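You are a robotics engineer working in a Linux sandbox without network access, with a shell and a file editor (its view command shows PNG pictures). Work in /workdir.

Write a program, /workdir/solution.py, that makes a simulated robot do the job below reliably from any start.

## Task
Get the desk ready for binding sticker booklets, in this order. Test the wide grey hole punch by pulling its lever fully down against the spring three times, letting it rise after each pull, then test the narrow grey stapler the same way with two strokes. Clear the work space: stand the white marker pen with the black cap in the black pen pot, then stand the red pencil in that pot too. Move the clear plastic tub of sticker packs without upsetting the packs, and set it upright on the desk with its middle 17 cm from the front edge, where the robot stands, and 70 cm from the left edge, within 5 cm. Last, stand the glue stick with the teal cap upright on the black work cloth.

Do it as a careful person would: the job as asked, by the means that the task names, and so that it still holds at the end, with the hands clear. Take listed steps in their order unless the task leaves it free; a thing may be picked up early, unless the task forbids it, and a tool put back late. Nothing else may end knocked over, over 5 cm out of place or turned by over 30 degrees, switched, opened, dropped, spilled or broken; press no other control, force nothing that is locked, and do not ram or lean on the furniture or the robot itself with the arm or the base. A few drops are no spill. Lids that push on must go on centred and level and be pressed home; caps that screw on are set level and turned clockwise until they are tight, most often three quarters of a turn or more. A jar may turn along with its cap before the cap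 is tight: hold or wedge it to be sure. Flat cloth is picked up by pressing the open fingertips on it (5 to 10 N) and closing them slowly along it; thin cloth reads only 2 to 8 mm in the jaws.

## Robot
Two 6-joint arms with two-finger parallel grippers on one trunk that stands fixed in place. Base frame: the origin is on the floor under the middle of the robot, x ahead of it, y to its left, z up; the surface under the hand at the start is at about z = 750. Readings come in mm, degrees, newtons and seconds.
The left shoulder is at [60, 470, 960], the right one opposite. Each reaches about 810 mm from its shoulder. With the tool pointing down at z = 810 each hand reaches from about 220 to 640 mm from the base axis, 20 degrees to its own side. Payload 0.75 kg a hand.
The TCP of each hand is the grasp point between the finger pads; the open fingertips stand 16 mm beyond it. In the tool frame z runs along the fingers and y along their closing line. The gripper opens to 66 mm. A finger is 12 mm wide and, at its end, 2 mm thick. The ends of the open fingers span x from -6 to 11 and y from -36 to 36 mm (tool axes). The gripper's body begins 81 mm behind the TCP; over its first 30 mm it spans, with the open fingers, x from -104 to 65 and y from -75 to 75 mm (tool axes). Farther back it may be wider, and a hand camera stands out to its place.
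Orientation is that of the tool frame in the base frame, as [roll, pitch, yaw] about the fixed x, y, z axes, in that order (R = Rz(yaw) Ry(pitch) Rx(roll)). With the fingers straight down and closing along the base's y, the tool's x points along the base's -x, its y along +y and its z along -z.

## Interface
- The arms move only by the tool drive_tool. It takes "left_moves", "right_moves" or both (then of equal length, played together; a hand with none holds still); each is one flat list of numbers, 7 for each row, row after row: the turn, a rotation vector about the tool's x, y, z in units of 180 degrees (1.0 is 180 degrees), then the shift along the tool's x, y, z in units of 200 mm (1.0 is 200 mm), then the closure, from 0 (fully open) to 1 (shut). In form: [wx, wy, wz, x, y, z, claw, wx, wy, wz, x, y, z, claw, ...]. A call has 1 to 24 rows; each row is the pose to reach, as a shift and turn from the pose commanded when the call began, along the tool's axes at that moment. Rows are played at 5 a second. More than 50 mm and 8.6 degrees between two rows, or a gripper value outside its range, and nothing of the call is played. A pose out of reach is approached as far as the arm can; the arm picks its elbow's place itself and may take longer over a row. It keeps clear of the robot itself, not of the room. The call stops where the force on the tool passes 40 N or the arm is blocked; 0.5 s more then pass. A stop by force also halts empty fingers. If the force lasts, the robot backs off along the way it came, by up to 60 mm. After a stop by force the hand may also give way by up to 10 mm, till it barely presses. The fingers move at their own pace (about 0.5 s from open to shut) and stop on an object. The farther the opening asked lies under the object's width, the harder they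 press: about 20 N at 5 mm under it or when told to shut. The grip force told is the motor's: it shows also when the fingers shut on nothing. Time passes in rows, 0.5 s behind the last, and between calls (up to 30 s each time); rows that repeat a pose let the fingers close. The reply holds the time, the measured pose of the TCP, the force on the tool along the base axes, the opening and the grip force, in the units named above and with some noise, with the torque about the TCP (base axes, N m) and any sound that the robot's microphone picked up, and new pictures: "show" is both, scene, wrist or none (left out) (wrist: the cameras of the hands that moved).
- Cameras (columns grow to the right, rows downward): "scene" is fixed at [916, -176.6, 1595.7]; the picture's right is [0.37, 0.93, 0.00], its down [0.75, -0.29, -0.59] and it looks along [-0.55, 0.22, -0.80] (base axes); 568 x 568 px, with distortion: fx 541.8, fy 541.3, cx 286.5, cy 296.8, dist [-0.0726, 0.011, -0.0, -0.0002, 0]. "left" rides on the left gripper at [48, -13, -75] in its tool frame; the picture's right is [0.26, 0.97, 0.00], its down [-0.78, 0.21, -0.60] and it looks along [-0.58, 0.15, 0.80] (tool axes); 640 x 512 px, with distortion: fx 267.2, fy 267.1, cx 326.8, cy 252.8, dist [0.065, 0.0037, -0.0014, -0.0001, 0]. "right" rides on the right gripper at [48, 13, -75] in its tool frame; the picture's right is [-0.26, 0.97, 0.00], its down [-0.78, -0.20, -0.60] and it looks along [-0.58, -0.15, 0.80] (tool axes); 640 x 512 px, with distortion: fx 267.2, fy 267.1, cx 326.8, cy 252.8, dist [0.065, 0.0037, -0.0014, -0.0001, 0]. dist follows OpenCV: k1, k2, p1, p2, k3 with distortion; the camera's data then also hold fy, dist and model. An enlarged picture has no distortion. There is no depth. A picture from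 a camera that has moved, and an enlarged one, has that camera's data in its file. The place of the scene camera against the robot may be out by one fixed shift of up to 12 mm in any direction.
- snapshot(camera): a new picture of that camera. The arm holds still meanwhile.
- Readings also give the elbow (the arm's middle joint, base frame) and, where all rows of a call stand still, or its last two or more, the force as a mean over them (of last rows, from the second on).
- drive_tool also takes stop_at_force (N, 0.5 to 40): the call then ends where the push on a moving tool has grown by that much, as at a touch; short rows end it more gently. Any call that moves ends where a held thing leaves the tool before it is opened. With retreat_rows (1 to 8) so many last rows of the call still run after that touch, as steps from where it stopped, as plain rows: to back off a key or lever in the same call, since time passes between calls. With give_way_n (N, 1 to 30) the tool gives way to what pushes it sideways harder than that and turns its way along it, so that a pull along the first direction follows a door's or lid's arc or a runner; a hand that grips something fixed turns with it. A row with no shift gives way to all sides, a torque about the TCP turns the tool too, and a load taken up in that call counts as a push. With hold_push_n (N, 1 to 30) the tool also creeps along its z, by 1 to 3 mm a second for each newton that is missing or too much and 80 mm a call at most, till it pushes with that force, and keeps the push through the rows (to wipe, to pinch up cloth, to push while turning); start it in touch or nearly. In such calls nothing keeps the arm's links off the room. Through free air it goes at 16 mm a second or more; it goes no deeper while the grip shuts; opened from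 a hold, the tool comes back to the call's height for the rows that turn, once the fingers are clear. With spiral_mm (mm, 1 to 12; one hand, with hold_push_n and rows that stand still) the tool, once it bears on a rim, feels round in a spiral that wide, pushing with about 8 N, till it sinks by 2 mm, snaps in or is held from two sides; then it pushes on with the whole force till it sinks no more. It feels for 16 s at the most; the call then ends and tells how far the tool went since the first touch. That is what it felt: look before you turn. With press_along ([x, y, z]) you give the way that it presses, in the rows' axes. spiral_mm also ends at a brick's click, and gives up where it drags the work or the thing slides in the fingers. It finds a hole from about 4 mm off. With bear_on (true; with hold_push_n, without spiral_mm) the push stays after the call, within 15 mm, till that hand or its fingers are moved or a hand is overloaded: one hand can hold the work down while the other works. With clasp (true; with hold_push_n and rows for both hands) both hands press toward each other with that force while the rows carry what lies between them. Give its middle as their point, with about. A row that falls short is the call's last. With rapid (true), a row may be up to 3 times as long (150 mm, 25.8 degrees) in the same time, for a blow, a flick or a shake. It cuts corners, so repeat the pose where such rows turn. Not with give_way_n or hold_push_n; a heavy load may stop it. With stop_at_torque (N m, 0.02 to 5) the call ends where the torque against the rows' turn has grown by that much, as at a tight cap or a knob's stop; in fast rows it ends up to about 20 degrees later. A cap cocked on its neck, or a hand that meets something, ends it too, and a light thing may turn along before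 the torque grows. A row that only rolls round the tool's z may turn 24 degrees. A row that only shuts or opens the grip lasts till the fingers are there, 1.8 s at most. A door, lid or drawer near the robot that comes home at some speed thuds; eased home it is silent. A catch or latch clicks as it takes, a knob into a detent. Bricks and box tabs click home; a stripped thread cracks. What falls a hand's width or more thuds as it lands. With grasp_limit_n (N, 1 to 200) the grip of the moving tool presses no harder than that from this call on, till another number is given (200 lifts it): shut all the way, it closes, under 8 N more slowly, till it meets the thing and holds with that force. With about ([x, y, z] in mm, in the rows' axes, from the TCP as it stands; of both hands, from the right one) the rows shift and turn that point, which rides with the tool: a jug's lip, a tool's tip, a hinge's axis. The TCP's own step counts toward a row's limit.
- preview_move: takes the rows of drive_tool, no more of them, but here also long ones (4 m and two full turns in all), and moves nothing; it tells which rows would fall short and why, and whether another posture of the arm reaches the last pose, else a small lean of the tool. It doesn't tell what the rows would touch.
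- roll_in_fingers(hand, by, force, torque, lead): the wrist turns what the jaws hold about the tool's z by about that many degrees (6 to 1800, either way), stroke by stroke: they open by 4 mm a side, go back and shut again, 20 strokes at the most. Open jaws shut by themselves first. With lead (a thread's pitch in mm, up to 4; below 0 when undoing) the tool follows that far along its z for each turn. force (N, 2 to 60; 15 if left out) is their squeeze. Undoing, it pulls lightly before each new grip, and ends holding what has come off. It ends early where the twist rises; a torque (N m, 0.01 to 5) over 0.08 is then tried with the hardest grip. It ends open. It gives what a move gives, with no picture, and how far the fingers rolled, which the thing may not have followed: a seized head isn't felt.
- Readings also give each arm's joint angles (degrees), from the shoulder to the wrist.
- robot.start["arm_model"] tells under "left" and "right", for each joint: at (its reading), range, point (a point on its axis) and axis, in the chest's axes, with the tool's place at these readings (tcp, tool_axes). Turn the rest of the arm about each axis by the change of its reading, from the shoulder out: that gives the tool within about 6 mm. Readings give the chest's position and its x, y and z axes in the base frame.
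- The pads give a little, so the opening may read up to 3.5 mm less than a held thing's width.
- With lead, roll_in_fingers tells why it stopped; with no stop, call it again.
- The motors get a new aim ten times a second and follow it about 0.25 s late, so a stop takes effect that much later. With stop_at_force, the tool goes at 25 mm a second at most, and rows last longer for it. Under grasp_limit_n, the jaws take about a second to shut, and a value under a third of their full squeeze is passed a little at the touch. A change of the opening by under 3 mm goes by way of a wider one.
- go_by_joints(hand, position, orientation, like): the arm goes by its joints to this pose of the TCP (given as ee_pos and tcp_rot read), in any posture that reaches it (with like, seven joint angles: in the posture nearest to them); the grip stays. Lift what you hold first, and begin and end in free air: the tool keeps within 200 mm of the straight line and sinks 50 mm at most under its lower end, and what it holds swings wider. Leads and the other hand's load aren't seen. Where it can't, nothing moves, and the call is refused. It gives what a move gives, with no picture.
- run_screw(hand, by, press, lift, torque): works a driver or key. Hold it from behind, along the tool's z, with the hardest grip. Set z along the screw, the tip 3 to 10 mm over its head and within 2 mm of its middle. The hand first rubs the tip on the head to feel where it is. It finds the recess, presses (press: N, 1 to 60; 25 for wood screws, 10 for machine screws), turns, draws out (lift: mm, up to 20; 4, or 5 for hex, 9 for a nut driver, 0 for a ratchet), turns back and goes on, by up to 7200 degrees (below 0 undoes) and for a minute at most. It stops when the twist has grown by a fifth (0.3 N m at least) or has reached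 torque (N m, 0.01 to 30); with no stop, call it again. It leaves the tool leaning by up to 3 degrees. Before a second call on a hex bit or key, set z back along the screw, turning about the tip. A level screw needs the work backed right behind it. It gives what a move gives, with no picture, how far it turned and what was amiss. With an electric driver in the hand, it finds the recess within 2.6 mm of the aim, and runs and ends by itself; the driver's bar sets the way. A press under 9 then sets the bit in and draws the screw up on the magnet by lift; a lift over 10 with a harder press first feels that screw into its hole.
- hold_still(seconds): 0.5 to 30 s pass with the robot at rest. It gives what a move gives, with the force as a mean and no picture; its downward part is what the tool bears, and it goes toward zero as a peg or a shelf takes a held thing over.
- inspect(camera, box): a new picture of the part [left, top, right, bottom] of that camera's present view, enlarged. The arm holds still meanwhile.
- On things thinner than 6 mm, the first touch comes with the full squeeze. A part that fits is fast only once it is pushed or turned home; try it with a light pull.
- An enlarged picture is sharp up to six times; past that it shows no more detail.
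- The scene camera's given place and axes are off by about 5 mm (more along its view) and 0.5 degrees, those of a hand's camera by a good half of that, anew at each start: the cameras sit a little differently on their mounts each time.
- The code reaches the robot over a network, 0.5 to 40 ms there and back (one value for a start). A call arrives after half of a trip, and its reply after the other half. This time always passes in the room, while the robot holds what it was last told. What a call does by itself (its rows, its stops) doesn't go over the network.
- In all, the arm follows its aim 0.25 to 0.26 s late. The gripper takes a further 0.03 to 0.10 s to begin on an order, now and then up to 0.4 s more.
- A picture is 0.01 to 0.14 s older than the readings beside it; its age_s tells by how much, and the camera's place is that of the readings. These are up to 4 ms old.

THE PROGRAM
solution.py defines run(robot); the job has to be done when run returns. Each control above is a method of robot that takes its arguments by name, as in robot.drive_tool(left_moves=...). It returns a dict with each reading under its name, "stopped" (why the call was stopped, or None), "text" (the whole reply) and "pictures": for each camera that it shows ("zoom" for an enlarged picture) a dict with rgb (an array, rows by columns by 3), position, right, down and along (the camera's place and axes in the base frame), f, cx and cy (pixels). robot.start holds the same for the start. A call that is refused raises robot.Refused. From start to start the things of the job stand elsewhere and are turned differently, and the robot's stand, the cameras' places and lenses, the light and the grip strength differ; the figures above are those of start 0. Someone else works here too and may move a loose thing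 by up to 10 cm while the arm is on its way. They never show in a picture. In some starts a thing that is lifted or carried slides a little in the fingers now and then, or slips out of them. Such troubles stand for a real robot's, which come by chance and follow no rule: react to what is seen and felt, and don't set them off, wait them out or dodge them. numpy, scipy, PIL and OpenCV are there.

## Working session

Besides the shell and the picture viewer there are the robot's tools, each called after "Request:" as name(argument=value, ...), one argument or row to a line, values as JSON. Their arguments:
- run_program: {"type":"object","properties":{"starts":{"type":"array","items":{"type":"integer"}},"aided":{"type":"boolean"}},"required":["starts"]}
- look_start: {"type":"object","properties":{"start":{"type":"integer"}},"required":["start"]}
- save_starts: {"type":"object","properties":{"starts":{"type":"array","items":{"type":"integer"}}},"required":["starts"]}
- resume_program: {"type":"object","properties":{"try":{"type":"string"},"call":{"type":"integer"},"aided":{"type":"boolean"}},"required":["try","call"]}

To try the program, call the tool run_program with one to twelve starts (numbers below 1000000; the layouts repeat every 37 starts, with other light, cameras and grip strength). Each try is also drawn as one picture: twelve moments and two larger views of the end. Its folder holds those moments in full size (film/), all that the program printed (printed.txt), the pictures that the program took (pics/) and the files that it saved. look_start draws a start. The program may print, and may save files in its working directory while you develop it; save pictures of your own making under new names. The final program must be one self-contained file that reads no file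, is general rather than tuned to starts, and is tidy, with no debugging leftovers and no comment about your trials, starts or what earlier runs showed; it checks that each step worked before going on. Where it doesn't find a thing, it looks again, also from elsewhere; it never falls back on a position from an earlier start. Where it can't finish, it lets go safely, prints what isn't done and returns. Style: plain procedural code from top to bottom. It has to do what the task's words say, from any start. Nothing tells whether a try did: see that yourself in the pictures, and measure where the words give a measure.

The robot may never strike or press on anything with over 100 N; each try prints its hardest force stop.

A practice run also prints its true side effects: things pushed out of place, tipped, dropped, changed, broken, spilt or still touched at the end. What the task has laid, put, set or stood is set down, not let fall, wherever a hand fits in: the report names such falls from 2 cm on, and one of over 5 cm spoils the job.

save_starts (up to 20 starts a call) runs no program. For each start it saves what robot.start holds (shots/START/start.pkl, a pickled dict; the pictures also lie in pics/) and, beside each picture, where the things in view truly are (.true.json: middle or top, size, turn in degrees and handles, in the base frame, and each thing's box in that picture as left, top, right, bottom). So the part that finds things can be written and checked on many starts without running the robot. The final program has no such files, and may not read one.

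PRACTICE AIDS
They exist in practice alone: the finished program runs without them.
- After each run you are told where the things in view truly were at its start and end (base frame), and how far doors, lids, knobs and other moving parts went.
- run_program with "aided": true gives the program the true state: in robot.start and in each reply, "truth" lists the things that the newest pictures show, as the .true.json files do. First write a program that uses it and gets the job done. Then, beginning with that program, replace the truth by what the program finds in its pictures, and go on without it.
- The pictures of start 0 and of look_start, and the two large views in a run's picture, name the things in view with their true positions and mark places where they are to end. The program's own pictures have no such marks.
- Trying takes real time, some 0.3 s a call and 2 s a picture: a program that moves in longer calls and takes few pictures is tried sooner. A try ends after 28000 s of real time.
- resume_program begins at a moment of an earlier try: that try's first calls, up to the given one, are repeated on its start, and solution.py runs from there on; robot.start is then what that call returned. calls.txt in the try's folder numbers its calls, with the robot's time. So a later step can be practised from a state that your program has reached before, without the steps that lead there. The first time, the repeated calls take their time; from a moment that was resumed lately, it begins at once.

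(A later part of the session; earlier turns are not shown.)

```bash
cd /workdir/dev; cat ../runs/031_start143/out.txt | cut -c1-220 | tail -60; cat parts/70_rods.py
```

```text
[8] pen green 285 0.78
[8] pen dark 153 0.77
[8] Trouble: no hand gets at the pencil.
[8] 
[12] fit ['pencil'] [171.2 202.8 754. ] -88 [0.15, 0.15, 0.15, 0.0, 0.0]
[13] fit ['tub'] [591.6  76.8 750. ] -135 [0.48, 0.33, 0.35, 0.48, 0.48]
[18] fit ['pen pot'] [455.8 465.  750. ] 0 [0.95, 0.95, 0.48, 0.95]
[18] top red marker [-13.6  -8.5 137.1] [ -0.3  -0.  -57.3] 1.1
[18] pen yellow 105 0.8
[18] pen blue 42 0.56
[18] pen red 339 0.59
[18] pen green 285 0.8
[18] pen dark 153 0.81
[18] Trouble: no hand gets at the pencil.
[18] 
[22] fit ['pencil'] [102.9  78.  754. ] 174 [0.15, 0.15, 0.15, 0.0, 0.0]
[23] fit ['tub'] [591.6  76.8 750. ] -135 [0.48, 0.33, 0.35, 0.48, 0.48]
[28] fit ['pen pot'] [455.8 465.  750. ] 0 [0.95, 0.62, 0.21, 0.95]
[28] top red marker [-13.6  -8.2 137.2] [ -0.1   0.  -57.3] 1.09
[28] pen yellow 105 0.79
[28] pen blue 45 0.54
[28] pen red 342 0.6
[28] pen green 285 0.79
[28] pen dark 153 0.8
[28] Trouble: no hand gets at the pencil.
[28] 
[32] fit ['pencil'] [244.  133.1 754. ] -165 [0.15, 0.15, 0.15, 0.0, 0.0]
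[33] fit ['tub'] [591.6  76.8 750. ] 45 [0.48, 0.33, 0.35, 0.48, 0.48]
[38] fit ['pen pot'] [455.8 465.  750. ] 0 [0.95, 0.58, 0.49, 0.95]
[38] top red marker [-13.7  -8.4 137.4] [ -0.1   0.1 -57.3] 1.09
[38] pen yellow 105 0.8
[38] pen blue 45 0.54
[38] pen red 342 0.59
[38] pen green 285 0.78
[38] pen dark 153 0.79
[38] Trouble: no hand gets at the pencil.
[38] 
[42] fit ['pencil'] [102.   77.9 754. ] 174 [0.15, 0.15, 0.15, 0.0, 0.0]
[43] fit ['tub'] [591.6  76.8 750. ] 45 [0.48, 0.33, 0.35, 0.48, 0.48]
[48] fit ['pen pot'] [455.7 465.  750. ] 0 [0.96, 0.54, 0.59, 0.96]
[48] top red marker [-13.6  -8.4 137.4] [ -0.1   0.  -57.3] 1.09
[48] pen yellow 105 0.79
[48] pen blue 45 0.55
[48] pen red 342 0.6
[48] pen green 285 0.78
[48] pen dark 153 0.8
[48] Trouble: no hand gets at the pencil.
[48] 
[52] fit ['pencil'] [171.2 202.8 754. ] -88 [0.15, 0.15, 0.15, 0.0, 0.0]
[53] fit ['tub'] [591.6  76.8 750. ] 45 [0.48, 0.33, 0.35, 0.48, 0.48]
[58] fit ['pen pot'] [455.8 464.9 750. ] 0 [0.95, 0.95, 0.34, 0.95]
[58] top red marker [-13.7  -8.3 137.1] [ -0.    0.  -57.3] 1.09
[58] pen yellow 105 0.79
[58] pen blue 45 0.57
[58] pen red 342 0.61
[58] pen green 285 0.78
[58] pen dark 153 0.8
[58] Trouble: no hand gets at the pencil.
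[58] 
[60] Not done: standing the pencil in the pen pot, moving the tub, standing the glue stick on the cloth.


# ---------------------------------------------------------------------------------------------- lying rods

# A rod is taken near one end with the hand leaning along it, so that a turn of the wrist can stand it up.
END_GRIPS = [(55, 0), (50, 0), (45, 0), (40, 0), (35, 0), (30, 0), (25, 0), (35, 180), (30, 180), (25, 180)]
MIDDLE_GRIPS = [(0, 0), (0, 180), (15, 0), (15, 180), (30, 0), (30, 180)]
FINGER_CORNERS, PINCH = {0: (11, 0, 16), 90: (2.5, -2, 16), 180: (-6, 0, 16), 270: (2.5, 2, 16)}, (2, 0, 12)
RAKE = 70.0


def rod_opening(name):
    return 2 * KINDS[name]["radius"] + 20


def rod_grip(name, rod, along, end, lean, roll, cant=0):
    """The tool pose with the fingertips' lower corners on the desk beside a spot of the rod.

    The hand leans along the rod toward the given end, and may be canted to one side.
    """
    canted = Rotation.from_rotvec(cant * rod[:3, 0], degrees=True).as_matrix()
    axes = canted @ pointing(heading(-end * rod[:2, 0]), lean, roll)
    corner = np.r_[place(rod, [along, 0, 0])[:2], DESK + KINDS[name]["tip_height"]]
    return frame(corner - axes @ FINGER_CORNERS[roll], axes)


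def grip_room(job, name, hand, pose):
    return min(room_at(job, hand, shifted(pose, rise * UP), rod_opening(name), name) for rise in (0, 50))


def best_end_grip(job, name, hand, rod, bound_for):
    """The worth and the tool pose of the best grip at an end of the rod, or None.

    The grip must also let the hand hold the rod upright with its lower tip at the point that it is bound for.
    """
    kind, options = KINDS[name], []
    for (end, inset), (lean, roll) in product(kind["insets"].items(), END_GRIPS):
        pose = rod_grip(name, rod, end * (kind["length"] / 2 - inset), end, lean, roll)
        upright = frame(bound_for + (kind["length"] - inset) * UP,
                        pointing(heading(bound_for - shoulder(hand)), 90 - lean, 180))
        spare = solve_joints(hand, upright @ frame((0, 0, -16)))[2] - 36
        room = grip_room(job, name, hand, pose) if spare > 0 else 0
        if room > 3:
            worth = min(lean, kind["best_lean"]) + min(room, 8) + min(ease(hand, pose), 12) + min(spare, 24) / 2
            options.append((worth - inset, pose))
    return max(options, key=lambda option: option[0], default=None)


def plan_relay(job, name, taker, bound_for):
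    """A grip near the rod's middle, and a tool pose that lays it where the taker can get it by an end; or None."""
    rod, grips, spots = where(job, name), [], (0, -0.25, 0.25, -0.4, 0.4)
    for hand, along, end, (lean, roll), cant in product(SIDE, spots, (1, -1), MIDDLE_GRIPS, (0, -15, 15)):
        pose = rod_grip(name, rod, along * KINDS[name]["length"], end, lean, roll, cant)
        room = grip_room(job, name, hand, pose)
        if room > 0:
            cost = lean + 100 * along ** 2 + 0.6 * abs(cant) - min(room, 15) - min(ease(hand, pose), 10)
            grips.append((cost, hand, pose))
    places = [frame((x, y, rod[2, 3]), turn_z(yaw)) for x in range(280, 520, 30) for y in range(-560, 561, 40)
              for yaw in range(0, 360, 30)]
    places.sort(key=lambda new: np.linalg.norm(new[:3, 3] - rod[:3, 3]) + angle_between(new[:3, 0], rod[:3, 0]) / 2)
    for new in places if grips else []:
        if block_gaps(carry_balls(new, rod_shape(name)), blocks_but(job, name)).min() < 25:
            continue
        grip = best_end_grip(job, name, taker, new, bound_for)
        if grip is not None and grip[0] > KINDS[name]["good_grip"] + 4:
            for _, hand, pose in sorted(grips, key=lambda option: option[0]):
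                if grip_room(job, name, hand, new @ np.linalg.inv(rod) @ pose) > 8:
                    return hand, pose, new @ np.linalg.inv(rod) @ pose
    return None


def rakes(job, name):
    """The ways to rake a rod toward more room, each as worth, hand and the pose at which the shut fingers end up.

    They may begin a little under the robot's stand, where the robot itself sets the limit.
    """
    rod, kind, bold, options = where(job, name), KINDS[name], {**job, "berth": -10.0}, []
    spots = np.linspace(-0.42, 0.42, 7) * kind["length"]
    for hand, along, turn, lean, roll in product(SIDE, spots, (90, -90), (0, 15, 30, 45), FINGER_CORNERS):
        across = rod @ frame((along, 0, 0), turn_z(turn))
        pose, way = rod_grip(name, across, -2 * kind["radius"] - 4, 1, lean, roll), RAKE * across[:3, 0]
        gaps = [block_gaps(carry_balls(shifted(rod, part * way), rod_shape(name)), blocks_but(job, name)).min()
                for part in (0, 0.8)]
        room = min(room_at(bold, hand, shifted(pose, shift), 0, name) for shift in (0 * way, way, way + 50 * UP))
        if room > 2 and gaps[1] > gaps[0] + 5:
            worth = min(gaps[1], 40) + 3 * min(room, 23) + min(ease(hand, pose), 10) - abs(along) / 4 - lean / 3
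            options.append((worth - 4 * (roll % 180 > 0), hand, shifted(pose, way)))
    return sorted(options, key=lambda option: -option[0])


def rake_out(job, name):
    """Reach over the rod, slide the fingertips down behind it, as far as the robot lets them, and draw it out."""
    hand, end = approach(job, name, lambda job, name: first_of(rakes(job, name), name), 65)
    rod, clear, berth = where(job, name), 2 * KINDS[name]["radius"] + 8, job["berth"]
    way = RAKE * rod[:3, 1] * np.sign(place(np.linalg.inv(rod), place(end, PINCH))[1])
    behind = shifted(end, -way)
    set_fingers(job, hand, 0)
    move(job, hand, shifted(behind, way / 2 + clear * UP), within=2.0)
    last_look(job, name, hand)
    if any(move(job, hand, behind @ frame((0, 0, back)), step=4.0, learn=False) for back in (clear / end[2, 2], 0)):
        play(job, hand, [shifted(job[hand]["aim"], (end - true_pose(job, hand))[2, 3] * UP)] * 3)
    TRACE("rake", true_pose(job, hand)[:3, 3] - end[:3, 3] + way, place(true_pose(job, hand), PINCH), angle_between(end[:3, 2], -UP), end[2, :3], job["berth"], job["reading"][hand + "_ft_force"])
    move(job, hand, end, step=5.0, learn=False, push=2.0)
    note(job, name, shifted(rod, way / 2))
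    job["berth"] = berth
    move(job, hand, shifted(end, 50 * UP - 0.15 * way), step=10.0)


def rod_shape(name):
    half, radius = KINDS[name]["length"] / 2, KINDS[name]["radius"]
    return rod_balls([radius - half, 0, 0], [half - radius, 0, 0], radius + 1)


def take_rod(job, name, hand, pose):
    width = 2 * KINDS[name]["radius"]
    take(job, name, hand, pose, width, rod_opening(name), rod_shape(name), clear=width + 6)
    held = job["grip"]["held"]
    along = unit(held[:3, 0] * [1, 0, 1])
    job["grip"]["held"] = frame(held[:3, 3] * [1, 0, 1], np.c_[along, [0, 1, 0], np.cross(along, [0, 1, 0])])
    lift(job, 40)


def cornered(job, name, taker, bound_for):
    """Whether a rod reaches in under the robot's stand, or lies where no hand gets round it."""
    rod = where(job, name)
    return (block_gaps(carry_balls(rod, rod_shape(name)), ROBOT_BLOCKS).min() < 0
            or not (best_end_grip(job, name, taker, rod, bound_for) or plan_relay(job, name, taker, bound_for)))


def take_by_end(job, name, taker, bound_for):
    """Pick a lying rod up by an end; where it lies awkwardly, rake it out or lay it somewhere better first."""
    def plan(job, name):
        grip = best_end_grip(job, name, taker, where(job, name), bound_for)
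        awkward = grip is None or grip[0] < KINDS[name]["good_grip"] and not relaid
        job["relay"] = plan_relay(job, name, taker, bound_for) if awkward else None
        if job["relay"] is None and grip is None:
            raise RuntimeError(f"no hand gets at the {name}")
        return (taker, grip[1]) if job["relay"] is None else job["relay"][:2]

    for _ in range(2):
        if cornered(job, name, taker, bound_for) and rakes(job, name):
            rake_out(job, name)
            refresh(job)
    for relaid in (False, True, True):
        hand, pose = approach(job, name, plan, 55)
        end = np.sign(place(np.linalg.inv(where(job, name)), place(pose, PINCH))[0])
        take_rod(job, name, hand, pose)
        if job["relay"] is None:
            job["held_end"][name] = end
            return
        carry(job, shifted(job["relay"][2], 25 * UP), within=2.0)
        set_down(job, shifted(job["relay"][2], 1.5 * UP))
    raise RuntimeError(f"the {name} could not be taken by an end")


def tip_in_tool(job):
    """The frame at the free tip of the held rod, with its z up the rod, in the tool's frame."""
    name = job["grip"]["name"]
    end = job["held_end"][name]
    return job["grip"]["held"] @ frame((-end * KINDS[name]["length"] / 2, 0, 0), turn_y(90 * end))


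def upright_over(job, tip, azimuth):
    """The tool pose that holds the rod upright with its tip here and the fingers pointing toward the azimuth."""
    tool = np.linalg.inv(tip_in_tool(job))
    return frame(tip, turn_z(azimuth - heading(tool[:2, 2]))) @ tool


def measure_held(job, views):
    """Fit the held rod, which may have swung or slid between the pads, to the pictures. True if they show it."""
    grip, kind = job["grip"], KINDS[job["grip"]["name"]]
    tool, look_of = true_pose(job, grip["hand"]), kind.get("held_look", kind["look"])
    pinch, expected = frame(place(tool, PINCH), tool[:3, :3]), held_pose(job)

    def worth(poses):
        held = np.linalg.inv(pinch) @ poses
        moved = (np.linalg.inv(poses) @ pinch - np.linalg.inv(expected) @ pinch)[:, :3, 3]
        swung = np.linalg.norm(poses[:, :3, 0] - expected[:3, 0], axis=1)
        strain = np.c_[held[:, 1, 3] / 2, held[:, 1, 0] / 0.025, moved[:, 0] / 5, np.hypot(*moved[:, 1:].T) / 2.5,
                       swung / 0.12]
        return (2 * likeness(views, look_of, poses) + 3 * sharpness(views, kind["flanks"], poses)
                - 0.06 * np.log1p(strain ** 2).sum(1))

    guesses = np.array([pinch @ frame(axes=turn_y(swing)) @ np.linalg.inv(pinch) @ expected @ frame((slide, 0, 0))
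                        for swing in np.arange(-40, 40, 1.0) for slide in range(-20, 21, 5)])
    starts = expected, guesses[worth(guesses).argmax()], guesses[likeness(views, look_of, guesses).argmax()]
    rod, _ = max((refine(worth, start, (1, 1, 0, 2, 2, 2), 9) for start in starts), key=lambda found: found[1])
    signs = likeness(views, look_of, rod[None])[0], sharpness(views, kind["flanks"], rod[None])[0]
    seen = min(signs) > 0.15 and sum(signs) > 0.85
    TRACE("held", seen, likeness(views, look_of, rod[None]) * 10, sharpness(views, kind["flanks"], rod[None]) * 10, difference(expected, rod), "tip", (rod @ np.linalg.inv(grip["held"]) @ tip_in_tool(job))[:3, 3], "axis", rod[:2, 0] * 57.3)
    if seen:
        grip["held"] = np.linalg.inv(tool) @ rod
    return seen


# ------------------------------------------------------------------------------------------------- pen pot

POT_RADIUS, POT_FLOOR, POT_RIM, OVER_POT = 37.0, 4.0, 98.0, 195.0
# The thin pens lean on the rim: colour, radius, length, end of the colour, distance of foot and top from the middle.
POT_PENS = [("yellow", 4, 172, 148, 22, 42), ("blue", 5.5, 142, 128, 19, 37), ("red", 5.5, 142, 128, 19, 37),
            ("green", 4, 172, 148, 22, 42), ("dark", 5.5, 142, 128, 19, 37)]
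# The upper part of a standing marker, from its top down: with a red plug, with a black plug or with a black cap.
MARKER_TOPS = {
    "red": [("red", 1.0, sleeve(0, 5, 6, 3)), ("red", -0.7, sleeve(-4, 10, 14, 3)),
            ("light", 0.4, sleeve(12, 40, 5, 3))],
    1: [("dark", 0.6, sleeve(0, 6, 6, 3)), ("dark", -0.4, sleeve(-4, 10, 14, 3)), ("light", 0.6, sleeve(10, 45, 6, 4)),
        ("light", -0.4, sleeve(10, 45, 14, 4))],
    -1: [("dark", 1.0, sleeve(2, 48, 6)), ("dark", -0.7, sleeve(-4, 40, 14)), ("light", 0.3, sleeve(54, 75, 5, 3))]}
PENCIL_TOP = [("red", 1.0, sleeve(0, 52, 2, 4)), ("red", -0.7, sleeve(0, 52, 8, 4))]


def watch_pot(job, hand):
    """Bring a hand to where its camera sees the pot and the air over it from the side."""
    pot = where(job, "pen pot")[:3, 3]
    away = (pot - shoulder(hand)) * [1, 1, 0]
    x, y, _ = shoulder(hand) + unit(away) * min(np.linalg.norm(away) - 360, 640)
    travel(job, hand, frame((x, y, DESK + 290), pointing(heading(away), 42, 0)))
    open_fingers(job, hand)
    look(job, hand)


def pot_views(job, watcher, top):
    """Enlarged pictures of the pot, up to this height, from the scene camera and from the watching hand."""
    middle = np.r_[where(job, "pen pot")[:2, 3], (DESK + top) / 2]
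    views = [zoom(job, camera, middle, (top - DESK) / 2 + 45) for camera in ("scene", watcher)]
    return [view for view in views if view is not None]


def novelty(job, name, views, look_of, poses):
    """How much better the pictures show a look in the pot than those taken before the named rod went in."""
    earlier, pot = job["before"][name]
    back = frame(pot - where(job, "pen pot")[:3, 3])
    return likeness(views, look_of, poses) - likeness(earlier, look_of, back @ poses).clip(0)


def rising(foot, through):
    """The frame at a point of a rod, with its x up the rod."""
    return frame(through, turn_z(heading(through - foot)) @ turn_y(angle_between(through - foot, UP) - 90))


def pot_spots(job, height, radius, step=3):
    spots = [(x, y, height) for x in range(-33, 34, step) for y in range(-33, 34, step) if np.hypot(x, y) < radius]
    return where(job, "pen pot")[:3, 3] + spots


def marker_top(job, views, shown, others):
    """The pose (x down the marker, from its top) at which a marker is shown standing in the pot, and its fit."""
    def worth(poses):
        slant = np.degrees(np.hypot(poses[:, 0, 0], poses[:, 1, 0]))
        return shown(poses) + 2 * sharpness(views, flanks(2, 75, 8.5), poses) - 0.03 * np.log1p(slant ** 2)

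    poses = np.array([frame(top, turn_y(90)) for top in pot_spots(job, 139, 35)
                      if all(np.linalg.norm((top - other[:3, 3])[:2]) > 15 for other in others)])
    top, _ = refine(shown, poses[shown(poses).argmax()], (3, 3, 0, 2, 2, 1), 4)
    poses = np.array([rising(foot, top[:3, 3]) @ frame(axes=turn_y(180)) for foot in pot_spots(job, POT_FLOOR, 30)])
    top, _ = refine(worth, poses[worth(poses).argmax()], (1.5, 1.5, 0, 1.5, 1.5, 1), 6)
    return top, shown(top[None])[0]


def pen_in_pot(job, views, pen, others):
    """Spheres along a pen that leans in the pot, and its fit. A place that the other things leave free is preferred."""
    colour, radius, length, end, foot, top = pen
    leaning = frame((foot, 0, POT_FLOOR), turn_y(np.degrees(np.arcsin((top - foot) / length)) - 90))
    poses = np.array([where(job, "pen pot") @ frame(axes=turn_z(azimuth)) @ leaning for azimuth in range(0, 360, 3)])
    fits = likeness(views, [(colour, 1.0, sleeve(40, end - 2, radius / 2)),
                            (colour, -0.5, sleeve(40, end - 2, 2 * radius)),
                            (colour, 0.3, sleeve(end - 10, end - 2, radius / 2, 2)),
                            (colour, -0.3, sleeve(end + 4, end + 14, radius / 2, 2))], poses)
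    gaps = [min([ball_gap(carry_balls(pose, np.array([[100, 0, 0, radius]])), other) for other in others], default=0)
            for pose in poses]
    best = np.argmax(fits + 0.8 * ramp(np.array(gaps), 0, 22))
    TRACE("pen", colour, best * 3, round(float(fits[best]), 2))
    return carry_balls(poses[best], rod_balls([0, 0, 0], [length - radius, 0, 0], radius)), fits[best]


def pot_contents(job, views):
    """Spheres along each thing that stands in the pot, measured from the middle of the pot.

    A pen that does not show clearly is given more room, and the place at which it was last seen is kept as well.
    """
    pot, contents, kept, tops = np.r_[where(job, "pen pot")[:3, 3], 0], {}, {}, []
    markers = {"red marker": partial(likeness, views, MARKER_TOPS["red"])}
    if "marker" in job["potted"]:
        markers["marker"] = partial(novelty, job, "marker", views, MARKER_TOPS[job["held_end"]["marker"]])
    for name, shown in markers.items():
        top, fit = marker_top(job, views, shown, tops)
        TRACE("top", name, top[:3, 3] - pot[:3], top[:3, 0] * 57.3, round(float(fit), 2))
        if fit > 0.15:
            tops.append(top)
            contents[name] = carry_balls(top, rod_balls([7, 0, 0], [126, 0, 0], 9.0))
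    for pen in POT_PENS:
        name, (balls, fit) = pen[0] + " pen", pen_in_pot(job, views, pen, contents.values())
        if fit < 0.5 and name in job["contents"]:
            kept[name + " before"] = job["contents"][name]
        contents[name] = balls + [0, 0, 0, 2.0] * (balls[:, 2:3] > DESK + 50) * (fit < 0.5)
    return {**kept, **{name: balls - pot for name, balls in contents.items()}}


def study_pot(job, watcher):
    """Find the pot and what stands in it, with the other hand out of the way. Gives the pictures."""
    park(job, OTHER[watcher])
    for _ in range(3):
        watch_pot(job, watcher)
        before, views = where(job, "pen pot")[:3, 3], pot_views(job, watcher, DESK + 180)
        if not spot(job, "pen pot", views):
            find_again(job, "pen pot")
        elif np.linalg.norm(where(job, "pen pot")[:3, 3] - before) < 30:
            job["contents"] = pot_contents(job, views)
            return views
    raise RuntimeError("the pen pot does not stay in its place")


def pencil_in_pot(job, views):
    """Whether a thin red rod that was not there before rises out of the pot."""
    shown = partial(novelty, job, "pencil", views, PENCIL_TOP)
    feet, rims = pot_spots(job, POT_FLOOR, 35, 11), pot_spots(job, POT_RIM, 35)
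    poses = np.array([rising(foot, rim) for foot in feet for rim in rims])
    _, fit = refine(shown, poses[shown(poses).argmax()], (2, 2, 0, 1, 1, 0), 4)
    TRACE("pencil top", round(float(fit), 2))
    return fit > 0.3


def free_spots(contents, radius, floor):
    """A few of the spots in the pot at which an upright rod reaches down this far most freely, with their gaps."""
    spots = np.array([[x, y, 0] for x in np.arange(-33, 33, 1.5) for y in np.arange(-33, 33, 1.5)])
    beside = contents[contents[:, 2] > floor - 4]
    widths = beside[:, 3] + 2 * (beside[:, 2] > 115)
    gaps = (np.linalg.norm(spots[:, None, :2] - beside[:, :2], axis=-1) - widths).min(1)
    to_wall = POT_RADIUS - np.linalg.norm(spots, axis=1) - radius
    gaps, chosen = np.where(to_wall > 2.5, np.minimum(gaps - radius, to_wall), -99), []
    for _ in range(12):
        chosen.append((spots[gaps.argmax()], gaps.max()))
        gaps[np.linalg.norm(spots - chosen[-1][0], axis=1) < 2.5] = -99
    return chosen


def plan_entry(job, refused):
    """Where in the pot to stand the held rod, how low to let go and where the fingers point, so as to touch nothing."""
    grip, pot = job["grip"], where(job, "pen pot")[:3, 3]
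    hand, width, options = grip["hand"], grip["width"], []
    rim = np.c_[outline(0, 0, POT_RADIUS + 3, 97), np.full(48, 3)]
    contents = np.concatenate([rim, *job["contents"].values(), *refused])
    tall = contents[contents[:, 2] > 90]
    tall[:, 3] += 3 * (tall[:, 2] > 150)
    entries = [(*free, drop) for drop in (4, 9, 15) for free in free_spots(contents, width / 2, POT_FLOOR + drop)]
    hand_balls = np.r_[finger_balls(width), finger_balls(width + 6), HAND_BALLS]
    for azimuth in range(-180, 180, 6):
        low, high = (upright_over(job, pot + height * UP, azimuth) for height in (POT_FLOOR, OVER_POT))
        room = min(room_at(job, hand, pose, width, "pen pot") for pose in (low, high))
        if room > 5 and straight_way(hand, [high, low]):
            fingers = carry_balls(shifted(low, -pot), hand_balls)
            comfort = min(ease(hand, low), ease(hand, high), 20) / 3 + min(room, 25) / 5
            for entry, gap, drop in entries:
                finger_gap = ball_gap(fingers + [*entry[:2], drop, 0], tall)
                by_wall = np.linalg.norm(entry) / 8 * (grip["name"] == "pencil")
                worth = 2 * min(gap, 4) + min(gap, 9) / 2 + min(finger_gap, 7) + comfort - drop / 4 + by_wall
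                options.append((worth, entry, POT_FLOOR + drop, azimuth))
    if not options:
        raise RuntimeError("the hand cannot get over the pen pot")
    TRACE("entry", max(options, key=lambda option: option[0]), len(options))
    return max(options, key=lambda option: option[0])[1:]


def tip_pose(job):
    return true_pose(job, job["grip"]["hand"]) @ tip_in_tool(job)


def line_up(job, watcher, refused):
    """Hold the rod upright over the freest spot of the pot. Gives that spot, how low to let go, and the azimuth."""
    length = KINDS[job["grip"]["name"]]["length"]
    for _ in range(5):
        before = where(job, "pen pot")[:3, 3]
        entry, floor, azimuth = plan_entry(job, refused)
        carry(job, upright_over(job, before + entry + OVER_POT * UP, azimuth))
        views = pot_views(job, watcher, DESK + OVER_POT + length)
        if not spot(job, "pen pot", views):
            raise RuntimeError("the pen pot is not where it was")
        if not measure_held(job, views):
            raise RuntimeError("the held rod is not to be seen")
        if np.linalg.norm(where(job, "pen pot")[:3, 3] - before) > 12:
            watch_pot(job, watcher)
            job["contents"] = pot_contents(job, pot_views(job, watcher, DESK + 180))
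        elif angle_between(tip_pose(job)[:3, 2], UP) < 8:
            return entry, floor, azimuth
    raise RuntimeError("the rod could not be lined up over the pen pot")


def pot_undisturbed(job, views):
    """Whether the pictures show the pot standing squarely in its place."""
    kind, pot = KINDS["pen pot"], where(job, "pen pot")
    TRACE("pot", likeness(views, kind["look"], pot[None]) * 10, settle_on_desk(views, kind, pot)[0][:3, 3] - pot[:3, 3])
    return (likeness(views, kind["look"], pot[None])[0] > kind["least"]
            and np.linalg.norm(settle_on_desk(views, kind, pot)[0][:3, 3] - pot[:3, 3]) < 6)


def lower_into_pot(job, watcher, entry, floor, azimuth):
    """Lower the rod in stages, looking at it and the pot after each. True if its tip has got down into the pot.

    A rod that cannot stand by itself ends up leaning outward, so that it will rest on the near side of the rim.
    """
    name, hand, pot = job["grip"]["name"], job["grip"]["hand"], where(job, "pen pot")[:3, 3]
    for height in (153, 126, POT_RIM):
        goal = pot + entry + height * UP
        stopped = move(job, hand, upright_over(job, goal, azimuth), within=1.5, step=6.0)
        check_grip(job)
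        views = pot_views(job, watcher, goal[2] + KINDS[name]["length"])
        astray = measure_held(job, views) and (np.linalg.norm(tip_pose(job)[:3, 3] - goal) > 12
                                               or angle_between(tip_pose(job)[:3, 2], UP) > 12)
        TRACE("at", tip_pose(job)[:3, 3] - goal, job["reading"][hand + "_ft_force"])
        TRUE(job)
        if stopped or astray or not pot_undisturbed(job, views):
            return False
    for height in (70, 44):
        move(job, hand, upright_over(job, pot + entry + height * UP, azimuth), step=5.0)
        TRACE("stage", tip_pose(job)[:3, 3] - pot - entry, job["reading"][hand + "_ft_force"])
        if tip_pose(job)[2, 3] > DESK + height + 10:
            return False
    foot = pot + entry + floor * UP
    outward = frame(foot) @ twist(np.r_[np.cross(UP, unit(entry)) * KINDS[name]["pot_lean"], 0, 0, 0]) @ frame(-foot)
    move(job, hand, outward @ upright_over(job, foot, azimuth), step=5.0, learn=False)
    check_grip(job)
    TRACE("bottom", tip_pose(job)[:3, 3] - pot - entry, job["reading"][hand + "_ft_force"])
    TRUE(job)
    return tip_pose(job)[2, 3] < DESK + POT_FLOOR + 25


def insert(job, watcher):
    grip, refused = job["grip"], []
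    hand = grip["hand"]
    for _ in range(4):
        entry, floor, azimuth = line_up(job, watcher, refused)
        if lower_into_pot(job, watcher, entry, floor, azimuth):
            release(job, grip["width"] + 6, -50 * true_pose(job, hand)[:3, 2] + 15 * UP)
            return
        refused.append(np.array([[*entry[:2], 100, 2]]))
        move(job, hand, shifted(true_pose(job, hand), (DESK + OVER_POT - tip_pose(job)[2, 3]) * UP), step=10.0)
        views = pot_views(job, watcher, DESK + 180)
        if spot(job, "pen pot", views):
            job["contents"] = pot_contents(job, views)
    raise RuntimeError(f"the {grip['name']} does not go down into the pot")


def is_potted(job, name, watcher):
    """Whether a rod that has left the fingers over the pot stands in it. If pens hide it, the desk is searched."""
    views = study_pot(job, watcher)
    TRUE(job)
    if pencil_in_pot(job, views) if name == "pencil" else name in job["contents"]:
        return True
    if spot_anywhere(job, name, look_round(job, 15)):
        job["potted"].remove(name)
        return False
    print(f"The {name} does not show in the pot, but it went in there and is nowhere on the desk.")
    return True


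def stand_in_pot(job, name):
    hand = nearest_hand(job, "pen pot")
    watcher = OTHER[hand]
    if name in job["potted"] and is_potted(job, name, watcher):
        return
    job["before"][name] = study_pot(job, watcher), where(job, "pen pot")[:3, 3]
    take_by_end(job, name, hand, where(job, "pen pot")[:3, 3] + OVER_POT * UP)
    TRUE(job)
    watch_pot(job, watcher)
    insert(job, watcher)
    if not is_potted(job, name, watcher):
        raise RuntimeError(f"the {name} is not in the pot")
```

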